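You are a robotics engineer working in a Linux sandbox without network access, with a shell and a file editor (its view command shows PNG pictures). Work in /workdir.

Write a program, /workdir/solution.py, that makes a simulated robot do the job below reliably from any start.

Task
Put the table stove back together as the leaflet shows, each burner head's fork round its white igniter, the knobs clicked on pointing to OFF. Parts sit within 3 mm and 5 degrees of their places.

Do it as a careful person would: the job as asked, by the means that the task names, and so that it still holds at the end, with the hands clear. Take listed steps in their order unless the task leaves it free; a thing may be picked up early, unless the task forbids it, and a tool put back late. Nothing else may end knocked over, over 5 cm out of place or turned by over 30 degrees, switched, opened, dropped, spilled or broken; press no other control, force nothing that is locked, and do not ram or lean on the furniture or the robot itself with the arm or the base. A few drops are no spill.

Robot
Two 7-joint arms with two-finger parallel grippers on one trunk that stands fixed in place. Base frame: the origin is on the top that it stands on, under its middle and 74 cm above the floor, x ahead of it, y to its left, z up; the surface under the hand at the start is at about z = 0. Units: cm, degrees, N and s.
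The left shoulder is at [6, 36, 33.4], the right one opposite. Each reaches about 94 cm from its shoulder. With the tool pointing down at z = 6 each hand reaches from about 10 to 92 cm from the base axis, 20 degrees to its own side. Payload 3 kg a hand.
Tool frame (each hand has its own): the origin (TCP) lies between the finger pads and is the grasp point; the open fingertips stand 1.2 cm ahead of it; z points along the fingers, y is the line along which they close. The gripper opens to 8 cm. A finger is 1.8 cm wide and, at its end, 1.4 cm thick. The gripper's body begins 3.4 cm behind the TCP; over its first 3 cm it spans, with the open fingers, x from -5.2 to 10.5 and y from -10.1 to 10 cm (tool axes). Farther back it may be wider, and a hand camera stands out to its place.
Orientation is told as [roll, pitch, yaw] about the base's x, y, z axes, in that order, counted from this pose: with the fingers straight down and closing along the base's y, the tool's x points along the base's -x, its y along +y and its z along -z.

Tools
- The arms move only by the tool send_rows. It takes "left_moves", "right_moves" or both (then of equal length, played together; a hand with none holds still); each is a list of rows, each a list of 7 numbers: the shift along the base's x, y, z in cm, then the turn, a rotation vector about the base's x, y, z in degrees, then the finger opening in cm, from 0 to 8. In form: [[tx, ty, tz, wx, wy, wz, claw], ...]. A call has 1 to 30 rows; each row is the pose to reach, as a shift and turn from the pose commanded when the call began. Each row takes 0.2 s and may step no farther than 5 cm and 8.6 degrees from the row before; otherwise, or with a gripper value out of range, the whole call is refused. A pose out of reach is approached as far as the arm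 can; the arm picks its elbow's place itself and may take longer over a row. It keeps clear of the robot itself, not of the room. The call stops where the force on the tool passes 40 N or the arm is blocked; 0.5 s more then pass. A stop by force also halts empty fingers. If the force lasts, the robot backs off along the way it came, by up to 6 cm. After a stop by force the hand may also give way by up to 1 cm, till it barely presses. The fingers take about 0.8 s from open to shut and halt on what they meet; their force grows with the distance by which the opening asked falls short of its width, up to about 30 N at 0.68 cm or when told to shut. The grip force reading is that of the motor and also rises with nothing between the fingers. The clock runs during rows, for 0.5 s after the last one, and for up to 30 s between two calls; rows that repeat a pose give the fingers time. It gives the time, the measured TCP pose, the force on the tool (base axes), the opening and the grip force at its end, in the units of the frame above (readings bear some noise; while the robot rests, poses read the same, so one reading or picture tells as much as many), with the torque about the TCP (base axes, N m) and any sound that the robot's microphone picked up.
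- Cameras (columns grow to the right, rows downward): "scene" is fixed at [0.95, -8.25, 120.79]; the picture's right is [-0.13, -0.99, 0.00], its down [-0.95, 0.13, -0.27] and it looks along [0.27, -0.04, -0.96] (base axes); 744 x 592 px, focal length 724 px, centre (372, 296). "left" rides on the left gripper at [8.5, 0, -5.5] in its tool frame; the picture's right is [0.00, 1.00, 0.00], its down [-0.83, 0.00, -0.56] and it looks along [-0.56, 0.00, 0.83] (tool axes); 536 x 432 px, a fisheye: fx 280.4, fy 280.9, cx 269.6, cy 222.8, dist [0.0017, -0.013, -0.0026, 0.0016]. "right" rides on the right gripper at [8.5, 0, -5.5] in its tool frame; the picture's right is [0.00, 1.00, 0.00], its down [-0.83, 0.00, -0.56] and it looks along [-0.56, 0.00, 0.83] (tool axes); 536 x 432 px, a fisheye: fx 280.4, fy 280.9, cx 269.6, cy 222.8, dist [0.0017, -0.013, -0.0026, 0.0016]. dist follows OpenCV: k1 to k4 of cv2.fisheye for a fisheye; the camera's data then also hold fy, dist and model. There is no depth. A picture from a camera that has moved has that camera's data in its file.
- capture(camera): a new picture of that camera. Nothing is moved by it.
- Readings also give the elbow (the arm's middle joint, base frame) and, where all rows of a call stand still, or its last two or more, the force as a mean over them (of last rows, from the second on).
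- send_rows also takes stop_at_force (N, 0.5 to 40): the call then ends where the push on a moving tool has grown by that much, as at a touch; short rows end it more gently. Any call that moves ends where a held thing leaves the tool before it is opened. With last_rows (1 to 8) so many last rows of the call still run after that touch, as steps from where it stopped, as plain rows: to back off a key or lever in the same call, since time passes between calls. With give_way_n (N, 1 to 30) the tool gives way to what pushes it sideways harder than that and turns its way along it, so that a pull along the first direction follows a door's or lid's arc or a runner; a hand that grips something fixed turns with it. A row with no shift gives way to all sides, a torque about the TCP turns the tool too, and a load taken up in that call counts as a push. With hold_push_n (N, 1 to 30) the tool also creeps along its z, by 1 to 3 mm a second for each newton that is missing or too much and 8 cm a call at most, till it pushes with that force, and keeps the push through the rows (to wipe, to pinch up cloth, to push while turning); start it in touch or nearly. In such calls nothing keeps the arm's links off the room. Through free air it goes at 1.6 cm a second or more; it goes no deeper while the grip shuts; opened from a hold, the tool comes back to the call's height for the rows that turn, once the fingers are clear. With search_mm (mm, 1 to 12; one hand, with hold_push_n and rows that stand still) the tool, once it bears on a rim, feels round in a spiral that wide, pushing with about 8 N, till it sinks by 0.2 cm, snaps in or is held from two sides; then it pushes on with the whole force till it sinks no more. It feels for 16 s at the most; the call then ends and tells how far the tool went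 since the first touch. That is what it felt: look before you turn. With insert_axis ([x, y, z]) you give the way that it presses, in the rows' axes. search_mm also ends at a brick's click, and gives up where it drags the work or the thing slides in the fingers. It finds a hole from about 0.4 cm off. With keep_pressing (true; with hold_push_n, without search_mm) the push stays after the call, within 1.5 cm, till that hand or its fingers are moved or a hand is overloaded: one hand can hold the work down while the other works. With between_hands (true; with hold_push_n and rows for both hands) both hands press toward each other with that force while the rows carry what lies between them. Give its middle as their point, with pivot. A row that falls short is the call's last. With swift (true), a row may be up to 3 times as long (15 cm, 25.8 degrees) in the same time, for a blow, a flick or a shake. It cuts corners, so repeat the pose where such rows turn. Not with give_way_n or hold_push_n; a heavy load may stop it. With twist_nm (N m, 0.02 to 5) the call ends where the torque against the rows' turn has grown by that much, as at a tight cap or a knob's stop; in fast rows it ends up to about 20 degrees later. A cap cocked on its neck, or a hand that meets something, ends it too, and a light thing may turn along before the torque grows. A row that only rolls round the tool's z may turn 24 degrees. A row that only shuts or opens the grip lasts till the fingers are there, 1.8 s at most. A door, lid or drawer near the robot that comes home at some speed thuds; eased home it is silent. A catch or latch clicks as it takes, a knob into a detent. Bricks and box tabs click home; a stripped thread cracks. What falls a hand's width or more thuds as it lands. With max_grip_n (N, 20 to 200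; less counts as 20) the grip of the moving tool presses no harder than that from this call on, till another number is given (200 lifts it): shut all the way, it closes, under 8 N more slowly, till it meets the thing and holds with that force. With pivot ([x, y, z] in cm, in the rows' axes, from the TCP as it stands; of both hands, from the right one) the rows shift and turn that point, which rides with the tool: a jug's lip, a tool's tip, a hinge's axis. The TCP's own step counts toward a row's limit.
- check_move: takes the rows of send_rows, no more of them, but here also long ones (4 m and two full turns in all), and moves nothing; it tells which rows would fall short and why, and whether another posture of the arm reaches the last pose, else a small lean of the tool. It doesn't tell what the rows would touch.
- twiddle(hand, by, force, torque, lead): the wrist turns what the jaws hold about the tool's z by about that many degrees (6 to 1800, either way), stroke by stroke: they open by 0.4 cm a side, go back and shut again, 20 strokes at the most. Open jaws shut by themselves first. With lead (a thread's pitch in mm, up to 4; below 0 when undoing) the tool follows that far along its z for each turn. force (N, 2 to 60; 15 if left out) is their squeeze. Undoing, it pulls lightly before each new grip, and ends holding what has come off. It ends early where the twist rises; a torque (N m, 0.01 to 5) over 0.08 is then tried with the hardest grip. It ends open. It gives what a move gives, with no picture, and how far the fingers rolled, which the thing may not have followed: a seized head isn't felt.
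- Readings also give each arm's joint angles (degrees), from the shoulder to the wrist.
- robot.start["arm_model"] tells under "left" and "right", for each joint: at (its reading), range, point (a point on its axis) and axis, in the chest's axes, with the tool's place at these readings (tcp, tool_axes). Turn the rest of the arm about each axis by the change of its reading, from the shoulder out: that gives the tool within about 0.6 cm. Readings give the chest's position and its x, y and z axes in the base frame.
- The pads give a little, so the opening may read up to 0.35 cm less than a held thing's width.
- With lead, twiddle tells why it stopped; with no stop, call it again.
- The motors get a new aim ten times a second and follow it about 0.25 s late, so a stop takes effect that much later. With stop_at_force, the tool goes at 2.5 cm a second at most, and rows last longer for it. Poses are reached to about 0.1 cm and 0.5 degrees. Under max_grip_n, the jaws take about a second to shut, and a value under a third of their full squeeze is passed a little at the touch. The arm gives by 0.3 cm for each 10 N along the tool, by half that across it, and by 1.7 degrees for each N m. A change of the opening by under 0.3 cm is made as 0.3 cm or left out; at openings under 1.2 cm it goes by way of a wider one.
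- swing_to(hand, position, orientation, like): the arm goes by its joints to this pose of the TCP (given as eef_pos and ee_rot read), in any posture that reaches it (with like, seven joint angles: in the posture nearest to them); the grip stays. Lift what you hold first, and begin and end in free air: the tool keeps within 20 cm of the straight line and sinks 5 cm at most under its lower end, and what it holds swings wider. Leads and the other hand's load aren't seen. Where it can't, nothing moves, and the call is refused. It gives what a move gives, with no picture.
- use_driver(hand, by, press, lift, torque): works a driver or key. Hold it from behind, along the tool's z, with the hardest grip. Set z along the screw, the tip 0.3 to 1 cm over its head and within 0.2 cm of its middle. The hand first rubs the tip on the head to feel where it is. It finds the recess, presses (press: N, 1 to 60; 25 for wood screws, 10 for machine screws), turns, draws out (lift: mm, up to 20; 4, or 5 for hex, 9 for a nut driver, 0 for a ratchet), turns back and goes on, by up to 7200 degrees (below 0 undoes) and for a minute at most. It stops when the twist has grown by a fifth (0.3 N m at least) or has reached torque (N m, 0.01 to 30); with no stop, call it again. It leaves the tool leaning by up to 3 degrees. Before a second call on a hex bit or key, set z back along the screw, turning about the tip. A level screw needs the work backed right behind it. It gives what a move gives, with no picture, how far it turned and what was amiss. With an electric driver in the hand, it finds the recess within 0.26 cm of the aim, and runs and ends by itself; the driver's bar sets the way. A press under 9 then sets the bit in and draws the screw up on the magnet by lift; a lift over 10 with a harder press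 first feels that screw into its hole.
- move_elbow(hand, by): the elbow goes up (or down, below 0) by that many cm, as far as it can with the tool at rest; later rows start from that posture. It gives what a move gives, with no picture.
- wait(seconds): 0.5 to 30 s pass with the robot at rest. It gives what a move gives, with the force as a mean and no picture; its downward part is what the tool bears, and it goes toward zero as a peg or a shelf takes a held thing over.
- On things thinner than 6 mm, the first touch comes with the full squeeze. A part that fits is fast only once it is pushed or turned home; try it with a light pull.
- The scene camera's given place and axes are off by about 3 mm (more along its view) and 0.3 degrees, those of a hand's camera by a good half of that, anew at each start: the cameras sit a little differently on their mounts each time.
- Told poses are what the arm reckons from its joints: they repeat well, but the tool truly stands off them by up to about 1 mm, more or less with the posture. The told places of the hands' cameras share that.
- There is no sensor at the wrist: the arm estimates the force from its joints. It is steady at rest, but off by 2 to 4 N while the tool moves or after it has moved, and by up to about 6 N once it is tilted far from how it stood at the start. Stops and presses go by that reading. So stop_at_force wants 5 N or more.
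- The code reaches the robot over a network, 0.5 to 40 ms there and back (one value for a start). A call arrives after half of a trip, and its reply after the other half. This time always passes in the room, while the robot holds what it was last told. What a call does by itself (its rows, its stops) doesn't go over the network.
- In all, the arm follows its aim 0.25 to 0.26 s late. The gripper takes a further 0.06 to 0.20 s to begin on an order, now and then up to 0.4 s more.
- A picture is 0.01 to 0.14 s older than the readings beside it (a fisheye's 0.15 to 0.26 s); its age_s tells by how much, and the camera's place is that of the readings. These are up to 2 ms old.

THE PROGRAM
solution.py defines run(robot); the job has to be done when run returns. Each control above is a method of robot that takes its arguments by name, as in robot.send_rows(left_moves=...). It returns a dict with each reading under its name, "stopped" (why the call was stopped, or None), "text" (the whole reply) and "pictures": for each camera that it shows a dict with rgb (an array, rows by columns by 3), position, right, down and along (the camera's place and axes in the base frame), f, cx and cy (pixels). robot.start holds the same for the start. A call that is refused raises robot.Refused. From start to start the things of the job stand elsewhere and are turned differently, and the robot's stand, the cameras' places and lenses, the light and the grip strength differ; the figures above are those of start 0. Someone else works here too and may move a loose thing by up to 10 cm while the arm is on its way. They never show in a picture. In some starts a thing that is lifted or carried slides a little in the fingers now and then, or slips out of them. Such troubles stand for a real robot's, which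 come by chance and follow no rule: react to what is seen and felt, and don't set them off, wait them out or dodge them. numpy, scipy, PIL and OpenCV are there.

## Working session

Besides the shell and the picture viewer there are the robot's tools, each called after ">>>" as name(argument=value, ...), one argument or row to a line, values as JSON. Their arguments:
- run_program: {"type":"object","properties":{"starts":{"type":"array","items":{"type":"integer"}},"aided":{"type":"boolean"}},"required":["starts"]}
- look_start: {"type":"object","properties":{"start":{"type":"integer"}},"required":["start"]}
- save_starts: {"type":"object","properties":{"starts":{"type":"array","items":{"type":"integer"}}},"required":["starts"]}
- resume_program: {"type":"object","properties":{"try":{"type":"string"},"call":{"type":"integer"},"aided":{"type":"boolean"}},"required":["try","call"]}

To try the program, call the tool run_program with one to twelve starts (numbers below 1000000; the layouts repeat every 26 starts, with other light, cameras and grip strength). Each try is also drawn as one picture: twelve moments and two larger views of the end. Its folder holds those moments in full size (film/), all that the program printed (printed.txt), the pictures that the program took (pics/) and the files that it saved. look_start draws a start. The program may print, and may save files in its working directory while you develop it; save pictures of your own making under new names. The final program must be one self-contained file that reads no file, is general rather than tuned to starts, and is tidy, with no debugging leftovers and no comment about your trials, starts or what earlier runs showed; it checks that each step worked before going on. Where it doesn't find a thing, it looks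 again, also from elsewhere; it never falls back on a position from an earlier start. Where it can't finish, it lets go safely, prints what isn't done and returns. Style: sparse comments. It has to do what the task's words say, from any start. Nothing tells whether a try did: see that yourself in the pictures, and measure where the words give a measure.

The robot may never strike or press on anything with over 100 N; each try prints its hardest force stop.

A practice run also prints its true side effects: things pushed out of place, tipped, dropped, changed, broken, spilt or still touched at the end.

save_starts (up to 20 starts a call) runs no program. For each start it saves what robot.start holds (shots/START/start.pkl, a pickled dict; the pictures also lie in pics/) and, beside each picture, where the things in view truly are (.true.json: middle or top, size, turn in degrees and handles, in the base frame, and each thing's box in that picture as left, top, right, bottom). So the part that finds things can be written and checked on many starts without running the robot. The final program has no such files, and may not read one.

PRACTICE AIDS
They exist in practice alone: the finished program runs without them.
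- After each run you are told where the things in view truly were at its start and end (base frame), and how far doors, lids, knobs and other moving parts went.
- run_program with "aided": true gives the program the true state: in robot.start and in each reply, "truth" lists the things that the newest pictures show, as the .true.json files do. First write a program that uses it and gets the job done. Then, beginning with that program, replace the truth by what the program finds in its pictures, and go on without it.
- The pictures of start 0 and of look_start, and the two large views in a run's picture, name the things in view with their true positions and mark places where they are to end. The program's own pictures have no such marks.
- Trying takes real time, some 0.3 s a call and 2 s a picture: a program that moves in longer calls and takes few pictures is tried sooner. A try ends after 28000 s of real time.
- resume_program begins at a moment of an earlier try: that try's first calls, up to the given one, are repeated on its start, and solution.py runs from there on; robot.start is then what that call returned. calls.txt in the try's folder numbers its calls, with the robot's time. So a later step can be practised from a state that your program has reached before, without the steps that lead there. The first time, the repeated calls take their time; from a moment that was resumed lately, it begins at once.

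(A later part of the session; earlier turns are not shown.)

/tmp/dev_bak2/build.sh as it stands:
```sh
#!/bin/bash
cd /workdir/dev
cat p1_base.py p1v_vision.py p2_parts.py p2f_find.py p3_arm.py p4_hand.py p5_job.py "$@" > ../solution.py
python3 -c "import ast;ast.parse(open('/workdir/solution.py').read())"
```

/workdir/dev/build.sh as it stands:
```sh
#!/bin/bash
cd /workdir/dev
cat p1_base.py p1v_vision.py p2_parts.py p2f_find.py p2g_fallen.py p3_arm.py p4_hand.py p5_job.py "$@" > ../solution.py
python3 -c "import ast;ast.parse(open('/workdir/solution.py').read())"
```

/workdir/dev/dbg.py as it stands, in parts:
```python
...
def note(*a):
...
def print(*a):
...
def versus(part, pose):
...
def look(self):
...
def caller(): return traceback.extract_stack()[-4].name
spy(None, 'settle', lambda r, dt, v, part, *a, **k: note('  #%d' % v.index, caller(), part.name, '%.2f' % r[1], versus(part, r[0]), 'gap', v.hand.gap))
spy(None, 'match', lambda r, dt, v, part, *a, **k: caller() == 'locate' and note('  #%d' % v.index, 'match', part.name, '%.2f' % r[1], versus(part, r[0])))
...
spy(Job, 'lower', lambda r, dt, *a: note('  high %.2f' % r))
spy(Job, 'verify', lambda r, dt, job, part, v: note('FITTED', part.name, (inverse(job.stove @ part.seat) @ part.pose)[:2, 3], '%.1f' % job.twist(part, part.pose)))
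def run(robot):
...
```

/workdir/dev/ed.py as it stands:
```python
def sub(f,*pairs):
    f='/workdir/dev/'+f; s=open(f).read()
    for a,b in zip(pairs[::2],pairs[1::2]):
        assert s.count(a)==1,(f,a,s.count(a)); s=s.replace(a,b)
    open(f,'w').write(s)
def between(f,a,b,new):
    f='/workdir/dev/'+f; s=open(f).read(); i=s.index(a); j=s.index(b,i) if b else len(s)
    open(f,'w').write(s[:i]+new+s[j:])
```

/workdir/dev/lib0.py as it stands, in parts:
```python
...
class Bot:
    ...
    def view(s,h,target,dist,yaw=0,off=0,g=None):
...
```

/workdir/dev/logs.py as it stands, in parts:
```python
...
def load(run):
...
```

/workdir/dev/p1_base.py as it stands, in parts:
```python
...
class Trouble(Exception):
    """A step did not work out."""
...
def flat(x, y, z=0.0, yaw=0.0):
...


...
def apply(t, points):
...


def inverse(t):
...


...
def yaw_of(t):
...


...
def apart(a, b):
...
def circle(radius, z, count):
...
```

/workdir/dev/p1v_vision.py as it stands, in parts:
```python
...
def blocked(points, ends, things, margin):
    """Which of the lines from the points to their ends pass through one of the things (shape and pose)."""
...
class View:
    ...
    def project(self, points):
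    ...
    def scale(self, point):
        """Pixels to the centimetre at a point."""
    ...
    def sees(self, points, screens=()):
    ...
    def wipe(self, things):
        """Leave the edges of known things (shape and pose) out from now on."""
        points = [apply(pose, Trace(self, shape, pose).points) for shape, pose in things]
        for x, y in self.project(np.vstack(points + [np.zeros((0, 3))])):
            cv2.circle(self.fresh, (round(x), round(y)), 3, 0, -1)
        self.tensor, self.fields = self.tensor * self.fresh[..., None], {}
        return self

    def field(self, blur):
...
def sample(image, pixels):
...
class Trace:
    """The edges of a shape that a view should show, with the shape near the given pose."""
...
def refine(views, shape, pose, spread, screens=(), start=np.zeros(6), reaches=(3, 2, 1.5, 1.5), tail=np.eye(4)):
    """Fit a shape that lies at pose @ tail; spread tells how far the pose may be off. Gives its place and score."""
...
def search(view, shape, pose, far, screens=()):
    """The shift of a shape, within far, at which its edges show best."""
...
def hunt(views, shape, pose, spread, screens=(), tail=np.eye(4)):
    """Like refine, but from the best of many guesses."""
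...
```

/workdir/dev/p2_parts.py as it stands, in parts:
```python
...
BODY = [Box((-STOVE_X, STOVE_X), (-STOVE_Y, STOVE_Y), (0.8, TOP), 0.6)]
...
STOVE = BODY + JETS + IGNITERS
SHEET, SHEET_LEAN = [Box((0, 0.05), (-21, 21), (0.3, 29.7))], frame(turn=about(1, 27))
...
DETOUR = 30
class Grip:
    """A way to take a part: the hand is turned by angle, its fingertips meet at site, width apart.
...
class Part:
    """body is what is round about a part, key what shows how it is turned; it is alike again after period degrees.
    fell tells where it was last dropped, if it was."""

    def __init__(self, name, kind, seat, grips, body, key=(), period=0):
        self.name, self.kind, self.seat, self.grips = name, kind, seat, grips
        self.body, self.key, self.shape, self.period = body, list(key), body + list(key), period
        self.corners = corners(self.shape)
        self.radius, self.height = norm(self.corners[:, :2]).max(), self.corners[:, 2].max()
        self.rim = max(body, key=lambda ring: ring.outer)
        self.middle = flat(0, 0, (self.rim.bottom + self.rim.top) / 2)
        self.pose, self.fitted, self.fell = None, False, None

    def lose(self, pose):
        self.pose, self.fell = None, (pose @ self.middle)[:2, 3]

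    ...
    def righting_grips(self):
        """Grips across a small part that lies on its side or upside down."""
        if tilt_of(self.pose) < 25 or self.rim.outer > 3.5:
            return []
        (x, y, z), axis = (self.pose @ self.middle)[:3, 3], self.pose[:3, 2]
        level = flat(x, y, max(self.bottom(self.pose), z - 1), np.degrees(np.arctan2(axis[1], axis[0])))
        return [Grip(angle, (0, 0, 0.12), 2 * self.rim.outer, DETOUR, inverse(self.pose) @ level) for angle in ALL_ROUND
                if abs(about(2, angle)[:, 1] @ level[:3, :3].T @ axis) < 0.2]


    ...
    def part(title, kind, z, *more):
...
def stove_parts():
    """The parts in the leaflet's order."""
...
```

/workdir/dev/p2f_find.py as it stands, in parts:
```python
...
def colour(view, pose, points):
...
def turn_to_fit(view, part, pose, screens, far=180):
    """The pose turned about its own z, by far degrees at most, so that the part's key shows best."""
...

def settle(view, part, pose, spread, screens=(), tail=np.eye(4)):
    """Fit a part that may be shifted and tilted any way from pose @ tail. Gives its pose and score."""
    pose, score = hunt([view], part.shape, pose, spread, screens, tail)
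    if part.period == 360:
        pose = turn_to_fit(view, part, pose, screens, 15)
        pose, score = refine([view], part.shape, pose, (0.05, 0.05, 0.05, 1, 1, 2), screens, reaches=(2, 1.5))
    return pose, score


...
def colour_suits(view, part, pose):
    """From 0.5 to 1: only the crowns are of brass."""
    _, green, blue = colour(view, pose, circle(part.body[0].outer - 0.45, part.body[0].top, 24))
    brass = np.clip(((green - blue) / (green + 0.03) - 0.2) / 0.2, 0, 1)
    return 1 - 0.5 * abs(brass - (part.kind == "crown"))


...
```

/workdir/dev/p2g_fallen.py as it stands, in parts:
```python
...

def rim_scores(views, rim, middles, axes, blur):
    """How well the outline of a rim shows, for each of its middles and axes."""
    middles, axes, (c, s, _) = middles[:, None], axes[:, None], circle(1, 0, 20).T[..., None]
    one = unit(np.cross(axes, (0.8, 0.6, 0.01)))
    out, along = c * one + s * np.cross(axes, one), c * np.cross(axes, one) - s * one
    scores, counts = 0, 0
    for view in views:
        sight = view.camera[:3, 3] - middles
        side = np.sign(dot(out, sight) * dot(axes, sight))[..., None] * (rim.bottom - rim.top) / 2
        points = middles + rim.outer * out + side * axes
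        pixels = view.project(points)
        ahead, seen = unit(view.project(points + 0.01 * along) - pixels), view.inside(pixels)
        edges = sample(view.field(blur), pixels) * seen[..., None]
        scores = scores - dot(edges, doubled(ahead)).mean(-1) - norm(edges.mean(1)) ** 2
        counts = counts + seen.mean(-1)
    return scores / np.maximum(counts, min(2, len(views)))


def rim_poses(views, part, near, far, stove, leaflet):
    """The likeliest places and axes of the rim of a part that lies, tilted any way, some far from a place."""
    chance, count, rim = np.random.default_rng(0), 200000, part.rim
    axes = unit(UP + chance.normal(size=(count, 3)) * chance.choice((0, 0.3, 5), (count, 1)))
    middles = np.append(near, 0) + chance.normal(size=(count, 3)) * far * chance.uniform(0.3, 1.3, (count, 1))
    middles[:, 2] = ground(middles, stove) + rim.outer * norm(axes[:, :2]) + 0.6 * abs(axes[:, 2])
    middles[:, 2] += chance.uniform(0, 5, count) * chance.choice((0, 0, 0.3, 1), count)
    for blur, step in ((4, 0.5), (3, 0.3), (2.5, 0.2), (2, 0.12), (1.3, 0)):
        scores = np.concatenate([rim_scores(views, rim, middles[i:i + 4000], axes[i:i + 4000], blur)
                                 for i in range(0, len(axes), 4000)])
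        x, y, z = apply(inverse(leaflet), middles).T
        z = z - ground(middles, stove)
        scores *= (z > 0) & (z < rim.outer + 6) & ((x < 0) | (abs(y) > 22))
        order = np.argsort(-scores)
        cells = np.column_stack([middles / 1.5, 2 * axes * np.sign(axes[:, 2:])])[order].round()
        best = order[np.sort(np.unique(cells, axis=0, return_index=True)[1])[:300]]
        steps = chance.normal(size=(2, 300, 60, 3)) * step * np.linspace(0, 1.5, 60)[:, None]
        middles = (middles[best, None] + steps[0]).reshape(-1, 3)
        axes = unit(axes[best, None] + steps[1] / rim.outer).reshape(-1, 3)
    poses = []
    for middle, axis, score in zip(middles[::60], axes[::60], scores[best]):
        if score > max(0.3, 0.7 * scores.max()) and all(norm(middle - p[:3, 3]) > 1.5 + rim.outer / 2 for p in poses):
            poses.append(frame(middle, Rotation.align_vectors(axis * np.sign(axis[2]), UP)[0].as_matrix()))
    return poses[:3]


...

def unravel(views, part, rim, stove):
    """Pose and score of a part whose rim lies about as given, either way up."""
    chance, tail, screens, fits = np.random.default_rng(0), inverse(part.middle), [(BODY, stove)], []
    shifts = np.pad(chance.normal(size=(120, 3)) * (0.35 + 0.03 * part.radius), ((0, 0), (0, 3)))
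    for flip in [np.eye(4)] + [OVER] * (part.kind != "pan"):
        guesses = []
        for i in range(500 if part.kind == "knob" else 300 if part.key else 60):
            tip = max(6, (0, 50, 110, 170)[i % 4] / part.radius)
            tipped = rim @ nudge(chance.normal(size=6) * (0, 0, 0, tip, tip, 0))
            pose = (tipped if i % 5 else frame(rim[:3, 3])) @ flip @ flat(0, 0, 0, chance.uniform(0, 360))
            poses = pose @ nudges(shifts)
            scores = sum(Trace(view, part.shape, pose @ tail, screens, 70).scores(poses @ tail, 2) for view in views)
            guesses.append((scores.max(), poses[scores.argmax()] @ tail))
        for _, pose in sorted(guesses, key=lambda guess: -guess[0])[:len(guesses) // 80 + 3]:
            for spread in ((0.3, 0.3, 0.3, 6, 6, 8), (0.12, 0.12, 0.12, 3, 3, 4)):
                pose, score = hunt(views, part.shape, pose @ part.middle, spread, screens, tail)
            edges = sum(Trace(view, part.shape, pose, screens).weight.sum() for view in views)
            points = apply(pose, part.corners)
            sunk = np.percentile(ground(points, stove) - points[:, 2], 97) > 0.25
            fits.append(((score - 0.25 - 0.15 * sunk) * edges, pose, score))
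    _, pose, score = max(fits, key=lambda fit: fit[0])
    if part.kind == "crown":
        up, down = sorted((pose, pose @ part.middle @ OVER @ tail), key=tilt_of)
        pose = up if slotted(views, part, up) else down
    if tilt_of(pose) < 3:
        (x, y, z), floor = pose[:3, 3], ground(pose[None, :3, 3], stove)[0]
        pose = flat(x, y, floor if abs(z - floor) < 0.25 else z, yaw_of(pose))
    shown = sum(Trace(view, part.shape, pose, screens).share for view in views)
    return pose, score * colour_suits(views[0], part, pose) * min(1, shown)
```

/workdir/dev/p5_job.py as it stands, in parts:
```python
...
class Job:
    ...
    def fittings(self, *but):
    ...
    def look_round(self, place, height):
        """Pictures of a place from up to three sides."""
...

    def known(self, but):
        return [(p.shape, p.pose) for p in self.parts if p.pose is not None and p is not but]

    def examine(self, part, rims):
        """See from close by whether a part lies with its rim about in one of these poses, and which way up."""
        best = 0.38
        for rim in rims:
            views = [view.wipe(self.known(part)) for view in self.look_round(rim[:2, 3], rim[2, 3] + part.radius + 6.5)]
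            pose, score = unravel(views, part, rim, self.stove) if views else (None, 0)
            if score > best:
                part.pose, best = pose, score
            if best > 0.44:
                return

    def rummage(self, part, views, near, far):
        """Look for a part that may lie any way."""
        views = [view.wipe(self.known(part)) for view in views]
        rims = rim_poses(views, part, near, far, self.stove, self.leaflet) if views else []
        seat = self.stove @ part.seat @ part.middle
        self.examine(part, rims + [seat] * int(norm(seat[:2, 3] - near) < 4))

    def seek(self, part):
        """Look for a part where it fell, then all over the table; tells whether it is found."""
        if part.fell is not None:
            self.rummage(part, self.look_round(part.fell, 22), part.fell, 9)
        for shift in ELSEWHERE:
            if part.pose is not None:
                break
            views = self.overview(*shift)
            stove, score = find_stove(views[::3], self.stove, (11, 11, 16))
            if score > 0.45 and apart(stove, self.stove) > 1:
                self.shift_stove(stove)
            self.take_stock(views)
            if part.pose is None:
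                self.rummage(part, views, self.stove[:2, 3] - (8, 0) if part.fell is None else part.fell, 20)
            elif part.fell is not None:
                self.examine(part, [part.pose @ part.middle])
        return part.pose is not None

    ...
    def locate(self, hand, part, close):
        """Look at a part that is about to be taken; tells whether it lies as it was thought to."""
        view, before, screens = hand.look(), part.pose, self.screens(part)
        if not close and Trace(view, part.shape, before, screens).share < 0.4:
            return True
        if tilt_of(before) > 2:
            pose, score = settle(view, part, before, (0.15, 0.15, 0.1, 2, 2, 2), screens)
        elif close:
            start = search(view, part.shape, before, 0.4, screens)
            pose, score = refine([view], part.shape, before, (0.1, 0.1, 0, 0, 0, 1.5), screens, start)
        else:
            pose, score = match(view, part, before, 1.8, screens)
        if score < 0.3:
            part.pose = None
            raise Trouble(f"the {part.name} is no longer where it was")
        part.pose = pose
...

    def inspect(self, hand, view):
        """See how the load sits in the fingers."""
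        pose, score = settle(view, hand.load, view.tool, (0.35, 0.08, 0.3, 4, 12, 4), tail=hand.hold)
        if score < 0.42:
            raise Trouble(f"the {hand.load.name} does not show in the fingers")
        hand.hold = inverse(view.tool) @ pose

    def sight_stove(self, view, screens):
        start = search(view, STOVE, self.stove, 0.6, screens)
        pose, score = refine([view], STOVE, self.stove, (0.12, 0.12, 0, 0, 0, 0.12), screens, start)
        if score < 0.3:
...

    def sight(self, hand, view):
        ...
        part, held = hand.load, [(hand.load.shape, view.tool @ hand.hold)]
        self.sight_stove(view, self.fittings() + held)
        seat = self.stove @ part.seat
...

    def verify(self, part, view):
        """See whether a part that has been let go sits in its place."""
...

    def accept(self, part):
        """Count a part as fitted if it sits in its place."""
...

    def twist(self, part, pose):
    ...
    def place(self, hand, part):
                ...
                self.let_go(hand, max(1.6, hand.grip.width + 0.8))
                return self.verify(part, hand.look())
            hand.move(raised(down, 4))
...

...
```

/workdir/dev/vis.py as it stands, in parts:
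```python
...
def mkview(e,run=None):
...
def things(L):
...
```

```bash
cd /workdir/dev && cat /tmp/rp.py; echo ------; cat /tmp/v1.py; echo ------; cat /tmp/w5.py; echo -----; cat vis.py logs.py; ls ../runs | tail -40 | tr '\n' ' '; df -h /workdir | tail -1
python3 - <<'E'
import re,glob,collections,numpy as np
D=collections.defaultdict(list)
for f in glob.glob('/workdir/runs/01[2-9]*/trace.txt')+glob.glob('/workdir/runs/02*/trace.txt'):
    for l in open(f):
        if 'parts cpu' in l:
            for m in re.finditer(r"\('(\w+)', \[.*?\], ([\d.]+)\)",l): D[m[1]].append(float(m[2]))
            break
for k,v in D.items(): print(k,len(v),np.round(np.percentile(v,[0,5,50]),2))
E
```

```text
exec(open('/tmp/tp.py').read().split("if __name__")[0])
from logs import load
def state(run,idx):
    L=load(run); e=L[idx]; j=mkjob(int(run.split('start')[1])%26)
    j.stove,j.leaflet,j.walls=e['stove'],e['leaflet'],e.get('walls') or (e['wall'],e['wall']+143)
    for p,(pose,f) in zip(j.parts,e['parts']): p.pose,p.fitted=pose,f
    h=j.hands[e['cam']=='left']; j.reply[h.name+'_joint angles']=e['q']*h.arm.sign; j.reply[h.name+'_finger_gap']=e['gap']
    return j,h,e
def show(j,h,stops,skip=()):
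    a=h.q; sp=j.space(h,skip)
    for b in stops:
        Q=np.linspace(a,b,9); print(' to',b.round(),[h.arm.tool(q)[:3,3].round().tolist() for q in Q[::2]],sp.clearances(Q).min(0)); a=b
------
exec(open('/workdir/dev/vis.py').read())
import glob,re,collections
D=collections.defaultdict(list)
for f in glob.glob('/workdir/runs/0[12][0-9]*/trace.txt'):
    for l in open(f):
        if 'parts cpu' in l and float(l.split()[0])<130:
            for n,s in re.findall(r"\('(\w+)', \[.*?\], ([\d.]+)\)",l): D['stock',n].append(float(s))
        m=re.search(r'#(\d+) (inspect|verify|match|locate) (.*?) (\d\.\d\d) err \[(.*?)\]',l)
        if m and f.split('/')[3]>'014' and norm(np.array(m[5].split(),float))<.3: D[m[2],m[3]].append(float(m[4]))
for k in sorted(D): a=np.sort(D[k]); print(k,len(a),a[:3],np.median(a))
ALL=stove_parts(); A=collections.defaultdict(list)
for run in ['016_start55','016_start57','016_start59','016_start63','016_start65']:
    L=load(run)
    for e in L:
        if 'place' in e['tag'] and e['hold'] is None:
            names=[p.name for p in ALL]; i=names.index(e['part'])
            k={0:2,1:3,2:4,3:5,4:6,5:7,6:8,7:9,9:10}.get(i)
            if k is None: continue
            part=ALL[k]; v=mkview(e); fit=[(p.shape,pose) for p,(pose,f) in zip(ALL[:i+1],e['parts'])]
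            seat=e['stove']@part.seat; pose,s=settle(v,part,seat,(0.2,0.2,0.15,4,4,3),fit); off=inverse(seat)@pose
            A[part.name].append('%.2f%s'%(s,'!'*int(apart(pose,seat)<.26 and -.4<off[2,3]<.2 and tilt_of(pose)<4)))
for k in A: print('absent',k,A[k])
------
exec(open('/tmp/w4.py').read().split("if __name__=='__main__':\n  sel")[0])
sel=list(map(int,sys.argv[1:]))
for i,(run,name,mode,at,far,near,t) in enumerate(cases(*RUNS)):
    if sel and i not in sel: continue
    part=PARTS[name]; e=far[0]; V=[mkview(x).wipe(known(e)) for x in far[:3]]; t0=time.time()
    P=rim_poses(V,part,at,9,e['stove'],e['leaflet'])
    d=[norm(p[:3,3]-t['centre']) for p in P]; k=next((k for k in range(len(P)) if d[k]<1.5+part.radius/2),None)
    out='%d %s %s cand %s '%(i,name,t['tilt'],np.round(d,1))
    if k is not None:
        N=[mkview(x).wipe(known(e)) for x in near]
        p,s=unravel(N,part,P[k],e['stove'])
        out+='%.2f d%.2f t%.0f %.0fs'%(s,norm(apply(p,(.65*(part.kind=='head'),0,part.height/2))-t['centre']),tilt_of(p),time.time()-t0)
    print(out,flush=True)
-----
import sys,types,time; sys.path.insert(0,'/workdir/dev')
for f in ('p1_base','p1v_vision','p2_parts','p2f_find','p2g_fallen'): exec(compile(open(f'/workdir/dev/{f}.py').read(),f'/workdir/dev/{f}.py','exec'))
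from logs import load
from mont import mont
import cam,pickle
np.set_printoptions(precision=2,suppress=True,linewidth=200)
MOUNTS=pickle.load(open('/workdir/dev/bundle.pkl','rb'))[1]
_a=np.radians(34.21); NOM=frame((8.5,0,-5.5),np.array([[0,1,0],[-np.cos(_a),0,-np.sin(_a)],[-np.sin(_a),0,np.cos(_a)]]).T)
PARTS={p.name:p for p in stove_parts()}
def truth_pose(t):
    p = flat(t['centre'][0], t['centre'][1], t['foot_top_z'][0], t['yaw'] + 90)
    if 'head' in t['name']: p = p @ flat(-0.65, 0)
    if 'table stove' in t['name']: p = p @ flat(-0.75, 0)
    if 'leaflet' in t['name']: p = p @ flat(-9.65, 0)
    return p
def mkview(e,run=None):
    m=e.get('mount',NOM) if (run,e['cam']) not in MOUNTS else NOM@nudge(MOUNTS[run,e['cam']])
    return View(e['pic'],types.SimpleNamespace(pose=e['tool'],gap=e['gap'],mount=m))
def draw(view,shape,pose,screens=(),size=300):
    t=Trace(view,shape,pose,screens); rel=inverse(view.camera)@pose; px,n=t.lines(rel)
    if not len(px): return np.zeros((size,size,3),np.uint8)
    lo,hi=px.min(0)-8,px.max(0)+8; c=(lo+hi)/2; k=size/(hi-lo).max()
    M=np.array([[-k,0,size/2+k*c[0]],[0,-k,size/2+k*c[1]]])
    im=(cv2.warpAffine(view.image,M,(size,size),flags=cv2.INTER_CUBIC).clip(0,1)**.6*255).astype(np.uint8)
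    for p,w in zip(px,t.weight):
        q=M@np.append(p,1); cv2.circle(im,(int(q[0]*16),int(q[1]*16)),12,(0,255,0) if w>.5 else (255,0,255),-1,cv2.LINE_AA,4)
    return im
def tnear(e,name,p=None):
    c=[t for t in e['truth'] if t['name']==name]
    p=e['tool'][:3,3] if p is None else p
    return min(c,key=lambda t:norm(np.array(t['centre'])-p)) if c else None
def things(L):
    seen={}
    for e in L:
        for t in e['truth']: seen[(t['name'],round(t['centre'][0]),round(t['centre'][1]))]=t
    return list(seen.values())
RUNS=['009_start2']+['010_start%d'%s for s in (4,6,8,9,10,11)]
import pickle,cv2,numpy as np,glob
def load(run):
    d=glob.glob(f'/workdir/runs/*{run}*')
    assert len(d)==1,d
    L=pickle.load(open(d[0]+'/log.pkl','rb'))
    for e in L:
        if 'png' in e.get('pic',{}): e['pic']['rgb']=cv2.imdecode(e['pic'].pop('png'),1)
    return L
014_start37 014_start39 014_start41 014_start43 014_start44 014_start45 014_start46 014_start47 014_start50 015_start39 016_start55 016_start57 016_start59 016_start63 016_start65 016_start67 016_start69 016_start70 016_start71 016_start72 016_start73 016_start76 017_start0 018_start0 019_start2 019_start4 019_start6 019_start8 020_start78 020_start80 020_start82 020_start84 020_start86 020_start88 021_start78 021_start82 021_start84 021_start88 021_start90 021_start92 /dev/vda        252G  5.5G   76G   7% /
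lpan 48 [0.83 0.84 0.88]
span 48 [0.76 0.78 0.85]
lhead 48 [0.59 0.6  0.67]
shead 47 [0.47 0.52 0.67]
lcrown 48 [0.72 0.76 0.84]
scrown 48 [0.66 0.69 0.79]
lcap 48 [0.72 0.78 0.87]
scap 48 [0.63 0.67 0.83]
lsupport 48 [0.75 0.77 0.8 ]
ssupport 48 [0.68 0.7  0.76]
cring 48 [0.82 0.85 0.9 ]
gknob 96 [0.63 0.7  0.77]
```

```bash
cd /workdir/dev && cp -r /workdir/dev /tmp/dev_bak3 && python3 - <<'E'
from ed import *
sub('p2_parts.py',
'''    fell tells where it was last dropped, if it was."""''',
'''    clarity tells how well its edges show, fell where it was last dropped, if it was."""''',
'''        self.pose, self.fitted, self.fell = None, False, None
''','''        self.clarity = {"crown": 0.7, "head": 0.85}.get(kind, 1.0)
        self.pose, self.fitted, self.fell = None, False, None
''',
"Grip(angle, (0, 0, 0.12), 2 * self.rim.outer, DETOUR","Grip(angle, (0, 0, 0.25), 2 * self.rim.outer, DETOUR")
sub('p2f_find.py',
'''def settle(view, part, pose, spread, screens=(), tail=np.eye(4)):''','''def settle(views, part, pose, spread, screens=(), tail=np.eye(4)):''',
"hunt([view], part.shape, pose, spread, screens, tail)","hunt(views, part.shape, pose, spread, screens, tail)",
"pose = turn_to_fit(view, part, pose, screens, 15)","pose = turn_to_fit(views[0], part, pose, screens, 15)",
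'''        pose, score = refine([view], part.shape, pose, (0.05, 0.05, 0.05, 1, 1, 2), screens, reaches=(2, 1.5))
    return pose, score
''','''        pose, score = refine(views, part.shape, pose, (0.05, 0.05, 0.05, 1, 1, 2), screens, reaches=(2, 1.5))
    return pose, score
''')
sub('p1v_vision.py',
'''        """Leave the edges of known things (shape and pose) out from now on."""
        points = [apply(pose, Trace(self, shape, pose).points) for shape, pose in things]
        for x, y in self.project(np.vstack(points + [np.zeros((0, 3))])):
            cv2.circle(self.fresh, (round(x), round(y)), 3, 0, -1)
''','''        """Leave the edges of known things (shape and pose) out from now on."""
        traces = [(pose, Trace(self, shape, pose, things[:i] + things[i + 1:])) for i, (shape, pose) in enumerate(things)]
        for pose, trace in traces:
            for x, y in self.project(apply(pose, trace.points)):
                cv2.circle(self.fresh, (round(x), round(y)), 3, 0, -1)
''')
E
sed -n 1,60p /tmp/w4.py | head -50; grep -n "DROP\|rims\|unravel\|Stopping" ../runs/021_start8[248]/trace.txt | cut -c1-200 | head -70
```

```text
exec(open('/tmp/w2.py').read().split("if __name__")[0])
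exec(compile(open('/workdir/dev/p2g_fallen.py').read(),'p2g','exec'))
ALL=stove_parts()
def known(e): return [(p.shape,pose) for p,(pose,f) in zip(ALL,e['parts']) if pose is not None]
if __name__=='__main__':
  sel=list(map(int,sys.argv[1:]))
  for i,(run,name,mode,at,far,near,t) in enumerate(cases(*RUNS)):
    if sel and i not in sel: continue
    part=PARTS[name]; V=[mkview(e) for e in far[:3]]; t0=time.time()
    for v in V: wipe(v,known(far[0]))
    P=rim_poses(V,part,at,9,far[0]['stove'])
    s=rim_scores(V,part.rim,np.array([p[:3,3] for p in P]),np.array([p[:3,2] for p in P]),1.3)
    print(i,name,t['tilt'],'%.0fs'%(time.time()-t0),' | '.join('%.2f d%.1f t%.0f'%(k,norm(p[:3,3]-t['centre']),tilt_of(p)) for k,p in zip(s,P)),flush=True)
../runs/021_start82/trace.txt:17: 139.2 >> Trying again: DROP here large drip pan.
../runs/021_start82/trace.txt:18: 165.1   #18 rims [32.02 43.82] [array([31.91, 43.58,  0.57])]
../runs/021_start82/trace.txt:19: 192.2   #21 unravel large drip pan [31.91 43.58  0.57] 3 0.88 err [ 0.05 -0.04  0.  ] yaw 0.2 tilt 0.0/0 true [31.9, 43.6, 0.7] cpu 21
../runs/021_start82/trace.txt:61: 367.1 >> Trying again: DROP stove small burner head.
../runs/021_start82/trace.txt:62: 382.6   #45 rims [48.01 -6.84] [array([48.03, -6.71,  8.23]), array([52.91, 10.4 , 10.2 ]), array([ 57.54, -12.42,   7.46])]
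../runs/021_start82/trace.txt:63: 408.7   #48 unravel small burner head [48.03 -6.71  8.23] 3 0.44 err [ 0.04 -0.05 -0.05] yaw 7.5 tilt 0.0/0 true [47.5, -7.3, 8.3] cpu 28
../runs/021_start82/trace.txt:64: 454.3   #51 unravel small burner head [52.91 10.4  10.2 ] 3 0.31 err [ 6.54 17.53  1.46] yaw 48.3 tilt 97.4/0 true [47.5, -7.3, 8.3] cpu 34
../runs/021_start82/trace.txt:65: 499.9   #54 unravel small burner head [ 57.54 -12.42   7.46] 3 0.27 err [11.2  -5.68 -1.44] yaw 40.1 tilt 86.8/0 true [47.5, -7.3, 8.3] cpu 30
../runs/021_start82/trace.txt:84: 597.3 >> Trying again: DROP edge large flame crown.
../runs/021_start82/trace.txt:85: 614.0   #67 rims [30.32 -0.19] [array([27.8 , -0.32,  0.73])]
../runs/021_start82/trace.txt:86: 639.8   #70 unravel large flame crown [27.8  -0.32  0.73] 3 0.77 err [ 0.01  0.05 -0.02] yaw 0.0 tilt 179.8/180 true [27.9, -0.3, 0.6] cpu 10
../runs/021_start82/trace.txt:92: 706.7   #76 rims [ 31.67 -36.28] [array([ 35.02, -33.28,   0.25])]
../runs/021_start82/trace.txt:93: 730.8   #79 unravel large flame crown [ 35.02 -33.28   0.25] 3 0.44 err [0.06 0.03 0.  ] yaw 0.0 tilt 0.0/0 true [34.9, -33.7, 0.6] cpu 9
../runs/021_start82/trace.txt:111: 799.2 >> Trying again: DROP edge small flame crown.
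../runs/021_start82/trace.txt:112: 818.6   #91 rims [29.98  4.79] [array([27.24,  4.84,  0.61]), array([52.77, -4.95,  8.85])]
../runs/021_start82/trace.txt:113: 843.1   #94 unravel small flame crown [27.24  4.84  0.61] 3 0.65 err [-0.    0.08 -0.04] yaw 0.0 tilt 179.9/180 true [27.3, 4.7, 0.6] cpu 9
../runs/021_start82/trace.txt:143: 916.2   #100 rims [ 31.57 -34.13] [array([ 34.94, -32.41,   0.16]), array([ 35.28, -33.16,   2.65])]
../runs/021_start82/trace.txt:150: 940.8   #103 unravel small flame crown [ 34.94 -32.41   0.16] 3 0.42 err [0.08 0.02 0.  ] yaw 0.0 tilt 0.0/0 true [34.9, -32.7, 0.6] cpu 8
../runs/021_start82/trace.txt:157: 966.1   #106 unravel small flame crown [ 35.28 -33.16   2.65] 3 0.45 err [0.08 0.   0.  ] yaw 0.0 tilt 0.0/0 true [34.9, -32.7, 0.6] cpu 8
../runs/021_start82/trace.txt:243:1074.8 >> Trying again: DROP seat small burner cap.
../runs/021_start82/trace.txt:252:1093.9   #124 rims [ 45.19 -11.03] [array([43.2 , -7.88,  8.31]), array([53.81, -7.89, 10.86]), array([51.96, -9.11, 12.45])]
../runs/021_start82/trace.txt:259:1118.0   #127 unravel small burner cap [43.2  -7.88  8.31] 3 0.36 err [ 0.07  0.13 -0.02] yaw 0.0 tilt 67.9/68 true [43.3, -8.1, 8.3] cpu 9
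../runs/021_start82/trace.txt:266:1143.8   #130 unravel small burner cap [53.81 -7.89 10.86] 3 0.39 err [12.4   0.04  2.11] yaw 0.0 tilt 75.8/68 true [43.3, -8.1, 8.3] cpu 8
../runs/021_start82/trace.txt:273:1169.3   #133 unravel small burner cap [51.96 -9.11 12.45] 3 0.21 err [ 9.62 -0.33  3.96] yaw 0.0 tilt 3.4/68 true [43.3, -8.1, 8.3] cpu 9
../runs/021_start82/trace.txt:280:1195.4   #136 unravel small burner cap [ 44.96 -10.56   9.2 ] 3 0.16 err [ 3.61 -2.74  0.78] yaw 0.0 tilt 27.2/68 true [43.3, -8.1, 8.3] cpu 6
../runs/021_start82/trace.txt:294:1227.2   #140 rims [ 45.19 -11.03] [array([43.11, -7.85,  8.38]), array([53.24, -8.78, 11.13]), array([19.86,  7.52,  0.03])]
../runs/021_start82/trace.txt:301:1251.1   #143 unravel small burner cap [43.11 -7.85  8.38] 3 0.36 err [ 0.06  0.11 -0.04] yaw 0.0 tilt 67.4/68 true [43.3, -8.1, 8.3] cpu 8
../runs/021_start82/trace.txt:308:1275.7   #146 unravel small burner cap [53.24 -8.78 11.13] 3 0.35 err [12.14 -0.23  2.23] yaw 0.0 tilt 77.0/68 true [43.3, -8.1, 8.3] cpu 8
../runs/021_start82/trace.txt:315:1302.7   #149 unravel small burner cap [19.86  7.52  0.03] 3 0.13 err [-23.96  15.28  -7.86] yaw 0.0 tilt 0.0/68 true [43.3, -8.1, 8.3] cpu 6
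../runs/021_start82/trace.txt:322:1325.0   #152 unravel small burner cap [ 44.96 -10.56   9.2 ] 3 0.12 err [ 1.35 -1.53  0.94] yaw 0.0 tilt 46.7/68 true [43.3, -8.1, 8.3] cpu 5
../runs/021_start82/trace.txt:339:1358.0   #155 rims [ 45.19 -11.03] [array([2.09, 0.19, 4.63]), array([ 91.61, -31.84,   4.92]), array([109.56, -32.67,   1.9 ])]
../runs/021_start82/trace.txt:346:1394.5   #161 unravel small burner cap [2.09 0.19 4.63] 3 0.25 err [-40.07   8.61  -4.78] yaw 0.0 tilt 37.1/68 true [43.3, -8.1, 8.3] cpu 12
../runs/021_start82/trace.txt:354:1424.5   #164 unravel small burner cap [ 44.96 -10.56   9.2 ] 3 0.12 err [ 2.72 -2.41  0.85] yaw 0.0 tilt 19.5/68 true [43.3, -8.1, 8.3] cpu 8
../runs/021_start82/trace.txt:371:1457.7   #167 rims [ 45.19 -11.03] [array([ 93.92, -25.57,   1.88]), array([ 86.82, -22.55,   6.67]), array([ 95.26, -27.41,   0.6 ])]
../runs/021_start82/trace.txt:378:1502.5   #173 unravel small burner cap [ 44.96 -10.56   9.2 ] 3 0.13 err [ 1.38 -2.08  1.42] yaw 0.0 tilt 46.3/68 true [43.3, -8.1, 8.3] cpu 8
../runs/021_start82/trace.txt:396:1538.0   #176 rims [ 45.19 -11.03] [array([ 4.15, -0.14,  0.36]), array([ 5.85, -1.1 ,  2.32]), array([  6.57, -27.81,   1.35])]
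../runs/021_start82/trace.txt:403:1572.7   #182 unravel small burner cap [ 4.15 -0.14  0.36] 3 0.16 err [-40.     7.67  -7.6 ] yaw 0.0 tilt 0.0/68 true [43.3, -8.1, 8.3] cpu 7
../runs/021_start82/trace.txt:416:1603.9   #185 unravel small burner cap [ 5.85 -1.1   2.32] 3 0.13 err [-37.88   7.46  -6.  ] yaw 0.0 tilt 56.2/68 true [43.3, -8.1, 8.3] cpu 9
../runs/021_start82/trace.txt:423:1629.4   #188 unravel small burner cap [ 44.96 -10.56   9.2 ] 3 0.11 err [ 2.96 -2.47  0.64] yaw 0.0 tilt 31.5/68 true [43.3, -8.1, 8.3] cpu 5
../runs/021_start82/trace.txt:424:1629.4 >> Stopping: the small burner cap is not to be seen.
../runs/021_start84/trace.txt:10: 108.1 >> Trying again: DROP stove large drip pan.
../runs/021_start84/trace.txt:11: 122.2   #15 rims [37.5  14.59] [array([39.38, 17.91,  7.43])]
../runs/021_start84/trace.txt:12: 149.8   #18 unravel large drip pan [39.38 17.91  7.43] 3 0.62 err [ 0.01  0.05 -0.  ] yaw -6.7 tilt 12.6/13 true [39.1, 17.6, 7.7] cpu 22
../runs/021_start84/trace.txt:42: 286.3 >> Trying again: DROP tumble large burner head.
../runs/021_start84/trace.txt:43: 309.6   #36 rims [30.26 35.72] [array([15.46, 43.43,  1.72])]
../runs/021_start84/trace.txt:77: 890.8 >> Stopping: the large burner head is not to be seen.
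../runs/021_start88/trace.txt:10: 113.8 >> Trying again: DROP part large drip pan.
../runs/021_start88/trace.txt:11: 133.2   #15 rims [ 34.69 -53.19] [array([ 33.81, -51.33,   2.56])]
../runs/021_start88/trace.txt:12: 158.9   #18 unravel large drip pan [ 33.81 -51.33   2.56] 3 0.55 err [-0.09  0.01 -0.01] yaw 78.5 tilt 11.5/11 true [33.8, -51.3, 2.8] cpu 20
../runs/021_start88/trace.txt:112: 521.7 >> Trying again: DROP stove small flame crown.
../runs/021_start88/trace.txt:113: 540.5   #71 rims [ 37.1  -22.14] [array([ 37.19, -22.01,   6.67]), array([ 29.54, -51.84,   0.3 ])]
../runs/021_start88/trace.txt:114: 565.3   #74 unravel small flame crown [ 37.19 -22.01   6.67] 3 0.56 err [-0.04  0.06  0.  ] yaw 0.0 tilt 0.0/0 true [37.2, -22.1, 6.6] cpu 10
../runs/021_start88/trace.txt:148: 693.0 >> Trying again: DROP stove small burner cap.
../runs/021_start88/trace.txt:149: 715.2   #92 rims [ 49.4  -31.52] [array([ 29.31, -51.55,   0.68]), array([ 48.79, -31.23,   7.96]), array([ 30.97, -50.25,   2.23])]
../runs/021_start88/trace.txt:150: 745.0   #95 unravel small burner cap [ 29.31 -51.55   0.68] 3 0.25 err [-18.99 -20.33  -7.17] yaw 0.0 tilt 20.3/18 true [48.8, -31.3, 7.9] cpu 7
../runs/021_start88/trace.txt:151: 770.3   #98 unravel small burner cap [ 48.79 -31.23   7.96] 3 0.67 err [-0.03 -0.    0.02] yaw 0.0 tilt 19.2/18 true [48.8, -31.3, 7.9] cpu 7
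../runs/021_start88/trace.txt:169: 833.9 >> Trying again: DROP part large pan support.
../runs/021_start88/trace.txt:170: 849.8   #110 rims [ 46.76 -12.87] [array([ 46.16, -12.74,   6.65])]
../runs/021_start88/trace.txt:171: 875.1   #113 unravel large pan support [ 46.16 -12.74   6.65] 3 0.73 err [-0.07 -0.06 -0.  ] yaw -1.7 tilt 14.6/15 true [46.9, -13.2, 10.4] cpu 52
../runs/021_start88/trace.txt:189: 959.6 >> Trying again: DROP seat small pan support.
../runs/021_start88/trace.txt:190: 978.8   #125 rims [ 45.31 -49.9 ] [array([ 45.31, -49.85,   0.03])]
../runs/021_start88/trace.txt:191:1003.1   #128 unravel small pan support [ 45.31 -49.85   0.03] 3 0.66 err [ 0.04 -0.04  0.  ] yaw -0.3 tilt 0.0/0 true [45.3, -49.8, 2.6] cpu 41
../runs/021_start88/trace.txt:208:1095.2 >> Trying again: DROP stove coffee pot ring.
../runs/021_start88/trace.txt:209:1112.5   #140 rims [ 47.15 -18.16] [array([ 47.17, -18.16,   6.96]), array([ 56.71, -24.87,   8.23]), array([51.38, -0.98, 11.48])]
../runs/021_start88/trace.txt:210:1137.2   #143 unravel coffee pot ring [ 47.17 -18.16   6.96] 3 0.48 err [ 0.   -0.03 -0.1 ] yaw 0.0 tilt 0.0/1 true [47.1, -18.1, 6.7] cpu 12
```

```bash
cd /workdir/dev && python3 - <<'E'
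from ed import *
sub('p2g_fallen.py',
'''def rim_scores(views, rim, middles, axes, blur):
    """How well the outline of a rim shows, for each of its middles and axes."""
''','''def rim_scores(views, rim, middles, axes, blur, leaflet):
    """How well the outline of a rim shows, for each of its middles and axes. The leaflet's drawings don't count."""
''',
'''        edges = sample(view.field(blur), pixels) * seen[..., None]
''','''        seen &= ~blocked(middles[:, 0], (middles - 2 * sight)[:, 0], [(SHEET, leaflet @ SHEET_LEAN)], 0)[:, None]
        edges = sample(view.field(blur), pixels) * seen[..., None]
''',
"chance.uniform(0, 5, count)","chance.uniform(0, 5.6, count)",
"axes[i:i + 4000], blur)","axes[i:i + 4000], blur, leaflet)",
"& ((x < 0) | (abs(y) > 22))","& (middles[:, 0] > 8) & (x < 20 * (abs(y) > 22))",
'''def unravel(views, part, rim, stove):''','''def unravel(views, part, rim, stove, screens):''',
'''    chance, tail, screens, fits = np.random.default_rng(0), inverse(part.middle), [(BODY, stove)], []
''','''    chance, tail, fits = np.random.default_rng(0), inverse(part.middle), []
''')
between('p5_job.py','    def known(self, but):','    def seek(self, part):','''    def known(self, but):
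        return [(BODY, self.stove)] + [(p.shape, p.pose) for p in self.parts if p.pose is not None and p is not but]

    def examine(self, part, rims):
        """See from close by whether a part lies with its rim about in one of these poses, and which way up."""
        best, things = 0.38, self.known(part)
        for rim in rims:
            views = [view.wipe(things) for view in self.look_round(rim[:2, 3], rim[2, 3] + part.radius + 6.5)]
            screens = things[:1] + [thing for thing in things[1:] if apart(thing[1], rim) < 8]
            pose, score = unravel(views, part, rim, self.stove, screens) if views else (None, 0)
            if score > best:
                part.pose, best = pose, score
            if best > 0.44:
                return

    def rummage(self, part, views, near, far):
        """Look for a part that may lie any way."""
        if views:
            views = [view.wipe(self.known(part)) for view in views]
            self.examine(part, rim_poses(views, part, near, far, self.stove, self.leaflet))

''')
sub('p5_job.py',
'''        if part.fell is not None:
            self.rummage(part, self.look_round(part.fell, 22), part.fell, 9)
''','''        if part.fell is not None and apart(part.fell, self.stove @ part.seat) < 4:
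            self.look_at_seat(part, self.look_round(part.fell[:2, 3], 19), part.fell, 0.42)
        if part.fell is not None and part.pose is None:
            self.rummage(part, self.look_round(part.fell[:2, 3], 22), part.fell[:2, 3], 9)
''',
"self.stove[:2, 3] - (8, 0) if part.fell is None else part.fell, 20)","(self.stove if part.fell is None else part.fell)[:2, 3], 20)",
"pose, score = settle(view, part, before, (0.15","pose, score = settle([view], part, before, (0.15",
"        if score < 0.3:\n            part.pose = None","        if score < 0.3 * part.clarity:\n            part.pose = None",
"settle(view, hand.load, view.tool,","settle([view], hand.load, view.tool,",
"        if score < 0.42:\n            raise","        if score < 0.42 * hand.load.clarity:\n            raise",
'''    def sight_stove(self, view, screens):
        start = search(view, STOVE, self.stove, 0.6, screens)
        pose, score = refine([view], STOVE,''','''    def sight_stove(self, views, screens):
        start = search(views[0], STOVE, self.stove, 0.6, screens)
        pose, score = refine(views, STOVE,''',
"self.sight_stove(view, self.fittings() + held)","self.sight_stove([view], self.fittings() + held)",
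"return self.verify(part, hand.look())","return self.verify(hand, part)")
between('p5_job.py','    def verify(self, part, view):','    def accept(self, part):','''    def look_at_seat(self, part, views, near, least):
        """See how a part lies that may be on its seat, turned about as near is."""
        if views:
            self.sight_stove(views, self.fittings(part) + [(part.shape, near)])
            seat = self.stove @ part.seat
            seat = seat @ flat(0, 0, 0, yaw_of(near) - yaw_of(seat) - self.twist(part, near))
            part.pose, score = settle(views, part, seat, (0.2, 0.2, 0.15, 4, 4, 3), self.fittings(part))
            if score * colour_suits(views[0], part, part.pose) < least * part.clarity:
                part.lose(near)

    def verify(self, hand, part):
        """See whether a part that has been let go sits in its place; in doubt, look from more sides."""
        near = part.pose
        for again in (False, True):
            self.look_at_seat(part, self.look_round(near[:2, 3], 19) if again else [hand.look()], near, 0.33)
            if part.pose is not None and self.accept(part):
                return
        raise Trouble(f"the {part.name} does not sit right")

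''')
sub('p2_parts.py',"self.pose, self.fell = None, (pose @ self.middle)[:2, 3]","self.pose, self.fell = None, pose")
s=open('dbg.py').read()
s=s.replace("lambda r, dt, v, part, *a, **k: note('  #%d' % v.index, caller(), part.name, '%.2f' % r[1], versus(part, r[0]), 'gap', v.hand.gap))","lambda r, dt, v, part, *a, **k: note('  #%d' % v[0].index, caller().replace('look_at_seat', 'verify'), part.name, '%.2f' % r[1], versus(part, r[0]), 'gap', v[0].hand.gap, 'n', len(v), 'col %.2f' % colour_suits(v[0], part, r[0])))")
s=s.replace("lambda r, dt, job, part, v: note('FITTED'","lambda r, dt, job, hand, part: note('FITTED'")
open('dbg.py','w').write(s)
E
cat > /tmp/v2.py <<'E'
exec(open('/workdir/dev/vis.py').read())
import glob,re,collections
ALL=stove_parts(); A=collections.defaultdict(list); P=collections.defaultdict(list)
for run in sys.argv[1:]:
    L=load(run)
    for e in L:
        if 'place' in e['tag'] and e['hold'] is None:
            names=[p.name for p in ALL]; i=names.index(e['part'])
            v=mkview(e); pose=e['parts'][i][0]
            if ALL[i].kind!='knob': P[e['part']].append(colour_suits(v,ALL[i],pose))
            else: P[e['part']].append(colour_suits(v,ALL[i],min([p for p,f in e['parts'][-2:] if p is not None],key=lambda p:apart(p,e['tool']))))
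            k={0:2,1:3,2:4,3:5,4:6,5:7,6:8,7:9,9:10}.get(i)
            if k is None: continue
            A[ALL[k].name].append(colour_suits(v,ALL[k],e['stove']@ALL[k].seat))
for k in P: print('present',k,np.round(np.sort(P[k])[:5],2))
for k in A: print('absent',k,np.round(np.sort(A[k])[::-1][:5],2))
E
python3 /tmp/v2.py $(ls ../runs | grep -E '^01[46]_')
```

```text
present large drip pan [0.64 0.66 0.67 0.76 0.8 ]
present small drip pan [0.57 0.57 0.59 0.63 0.66]
present large burner head [1. 1. 1. 1. 1.]
present small burner head [0.88 0.93 0.99 1.   1.  ]
present large flame crown [1. 1. 1. 1. 1.]
present small flame crown [1. 1. 1. 1. 1.]
present large burner cap [0.68 0.72 0.73 0.74 0.74]
present small burner cap [0.69 0.69 0.7  0.71 0.73]
present large pan support [1. 1. 1. 1. 1.]
present small pan support [0.97 1.   1.   1.   1.  ]
present coffee pot ring [0.66 0.72 0.72 0.73 0.74]
present gas knob [0.67 0.69 0.7  0.71 0.71]
absent large burner head [1. 1. 1. 1. 1.]
absent small burner head [1. 1. 1. 1. 1.]
absent large flame crown [0.6  0.59 0.58 0.55 0.54]
absent small flame crown [0.76 0.72 0.69 0.62 0.62]
absent large burner cap [0.83 0.73 0.51 0.5  0.5 ]
absent small burner cap [0.83 0.73 0.54 0.5  0.5 ]
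absent large pan support [1. 1. 1. 1. 1.]
absent small pan support [1. 1. 1. 1. 1.]
absent coffee pot ring [1. 1. 1. 1. 1.]
```

```bash
cd /workdir/dev && cat > /tmp/v3.py <<'E'
exec(open('/workdir/dev/vis.py').read())
import collections
ALL=stove_parts(); D=collections.defaultdict(list)
def col(view,part,pose): return colour(view, pose, circle(part.body[0].outer - 0.45, part.body[0].top, 24))
for run in sys.argv[1:]:
    L=load(run)
    for n,e in enumerate(L):
        if n<6:
            v=None
            for p,(pose,f) in zip(ALL,L[12]['parts']):
                if pose is None: continue
                v=v or mkview(e)
                if v.sees(apply(pose,circle(p.radius,1.2,8)),[(BODY,L[12]['stove'])]).all() and v.scale(pose[:3,3])>5: D['far',p.kind].append(col(v,p,pose))
        if 'place' in e['tag'] and e['hold'] is None:
            names=[p.name for p in ALL]; i=names.index(e['part'])
            v=mkview(e); pose=e['parts'][i][0]
            D['seat',ALL[i].kind].append(col(v,ALL[i],pose))
            k={2:4,3:5,4:6,5:7}.get(i)
            if k is None: continue
            D['absent',ALL[k].kind].append(col(v,ALL[k],e['stove']@ALL[k].seat))
for k in sorted(D):
    a=np.array(D[k]); r,g,b=a.T
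    print(k,len(a),'g',np.percentile(g,[0,50,100]),'old',np.percentile((g-b)/(g+.03),[0,5,50,95,100]),'new',np.percentile((g-b)/(g+.2),[0,5,50,95,100]))
E
python3 /tmp/v3.py $(ls ../runs | grep -E '^01[46]_')
```

```text
('absent', 'cap') 46 g [0.11 0.22 0.62] old [0.27 0.31 0.53 0.66 0.74] new [0.15 0.18 0.31 0.45 0.47]
('absent', 'crown') 48 g [0.13 0.22 0.44] old [0.01 0.05 0.18 0.27 0.3 ] new [0.01 0.03 0.11 0.15 0.18]
('far', 'cap') 106 g [0.07 0.11 0.39] old [0.01 0.07 0.19 0.31 0.37] new [0.   0.03 0.09 0.13 0.14]
('far', 'crown') 103 g [0.17 0.42 0.99] old [0.34 0.4  0.57 0.62 0.69] new [0.29 0.33 0.4  0.47 0.5 ]
('far', 'head') 75 g [0.17 0.35 0.65] old [0.   0.03 0.1  0.17 0.24] new [0.   0.02 0.07 0.11 0.13]
('far', 'knob') 105 g [0.05 0.14 0.51] old [-0.01  0.01  0.11  0.21  0.28] new [-0.    0.    0.06  0.1   0.12]
('far', 'pan') 98 g [0.23 0.43 0.98] old [-0.02  0.01  0.14  0.27  0.3 ] new [-0.01  0.01  0.1   0.17  0.18]
('far', 'ring') 47 g [0.29 0.49 0.81] old [0.01 0.02 0.12 0.19 0.21] new [0.01 0.02 0.09 0.14 0.16]
('far', 'support') 113 g [0.07 0.13 0.23] old [0.04 0.08 0.16 0.24 0.29] new [0.02 0.04 0.08 0.12 0.14]
('seat', 'cap') 44 g [0.05 0.08 0.16] old [0.14 0.2  0.28 0.32 0.33] new [0.06 0.08 0.11 0.14 0.16]
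('seat', 'crown') 46 g [0.12 0.23 0.63] old [0.63 0.67 0.77 0.81 0.82] new [0.35 0.38 0.47 0.52 0.54]
('seat', 'head') 48 g [0.15 0.22 0.46] old [-0.    0.02  0.12  0.2   0.25] new [-0.    0.01  0.07  0.12  0.14]
('seat', 'knob') 40 g [0.03 0.06 0.18] old [0.   0.13 0.27 0.31 0.32] new [0.   0.04 0.09 0.12 0.13]
('seat', 'pan') 48 g [0.15 0.22 0.31] old [0.14 0.18 0.26 0.36 0.37] new [0.09 0.11 0.15 0.21 0.22]
('seat', 'ring') 21 g [0.17 0.25 0.32] old [0.16 0.17 0.25 0.31 0.34] new [0.1  0.11 0.15 0.19 0.21]
('seat', 'support') 42 g [0.06 0.09 0.14] old [0.02 0.06 0.11 0.18 0.21] new [0.01 0.02 0.05 0.07 0.08]
```

```bash
cd /workdir/dev && python3 - <<'E'
from ed import *
sub('p2f_find.py',"np.clip(((green - blue) / (green + 0.03) - 0.2) / 0.2, 0, 1)","np.clip(((green - blue) / (green + 0.2) - 0.19) / 0.12, 0, 1)")
E
sed -i "s/p,s=unravel(N,part,P\[k\],e\['stove'\])/K=known(e); p,s=unravel(N,part,P[k],e['stove'],[(BODY,e['stove'])]+[t for t in K if apart(t[1],P[k])<8])/; s/\.wipe(known(e))/.wipe([(BODY,e['stove'])]+known(e))/" /tmp/w5.py
./build.sh dbg.py && (timeout 550 python3 /tmp/w5.py $(seq 0 2 29) > /tmp/o1.txt 2>&1 & timeout 550 python3 /tmp/w5.py $(seq 1 2 29) > /tmp/o2.txt 2>&1; wait; sort -n /tmp/o1.txt /tmp/o2.txt)
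```

```text
0 coffee pot ring 0 cand [ 0.4 16.1 23.2] 0.65 d0.11 t0 27s
1 small flame crown 0 cand [0.2] 0.59 d0.12 t0 22s
2 small pan support 180 cand [2.6] 0.81 d0.04 t180 86s
3 large pan support 149 cand [1.1 5.6] 0.77 d0.06 t149 95s
4 large burner cap 180 cand [0.3] 0.64 d0.08 t180 22s
5 gas knob 130 cand [0.4 2.2] 0.63 d0.13 t129 48s
6 large flame crown 0 cand [ 0.9 24.5 16.7] 0.47 d0.07 t0 21s
7 gas knob 0 cand [ 0.7 37.6] 0.63 d0.07 t0 50s
8 gas knob 0 cand [0.5] 0.81 d0.03 t0 47s
9 gas knob 130 cand [0.3] 0.78 d0.06 t129 45s
10 small burner cap 0 cand [0.2] 0.86 d0.08 t0 19s
11 small burner head 0 cand [ 0.8 43.3] 0.60 d0.04 t0 35s
12 small pan support 0 cand [2.5] 0.66 d0.10 t0 55s
13 large burner head 0 cand [29.7  0.8 27.1] 0.70 d0.05 t0 37s
14 large pan support 23 cand [ 3.  24.5] 0.68 d0.06 t23 67s
15 gas knob 90 cand [0.8] 0.77 d0.07 t90 44s
16 large burner cap 0 cand [0.3] 0.90 d0.06 t0 16s
17 gas knob 108 cand [0.7] 0.60 d0.10 t106 43s
18 large pan support 171 cand [ 1.8 33. ] 0.84 d0.09 t171 65s
19 large flame crown 180 cand [0.3] 0.86 d0.05 t180 21s
20 small flame crown 0 cand [ 0.8 23.7 25.6] 0.44 d0.01 t0 20s
21 small pan support 36 cand [ 2.  16.4 23. ] 0.75 d0.11 t36 58s
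22 small flame crown 0 cand [0.2] 0.54 d0.07 t0 19s
24 small drip pan 38 cand [ 0.1 25.4] 0.75 d0.06 t38 23s
26 large burner head 180 cand [21.6 36.3 24.4] 
28 coffee pot ring 0 cand [0.5] 0.71 d0.11 t0 24s
```

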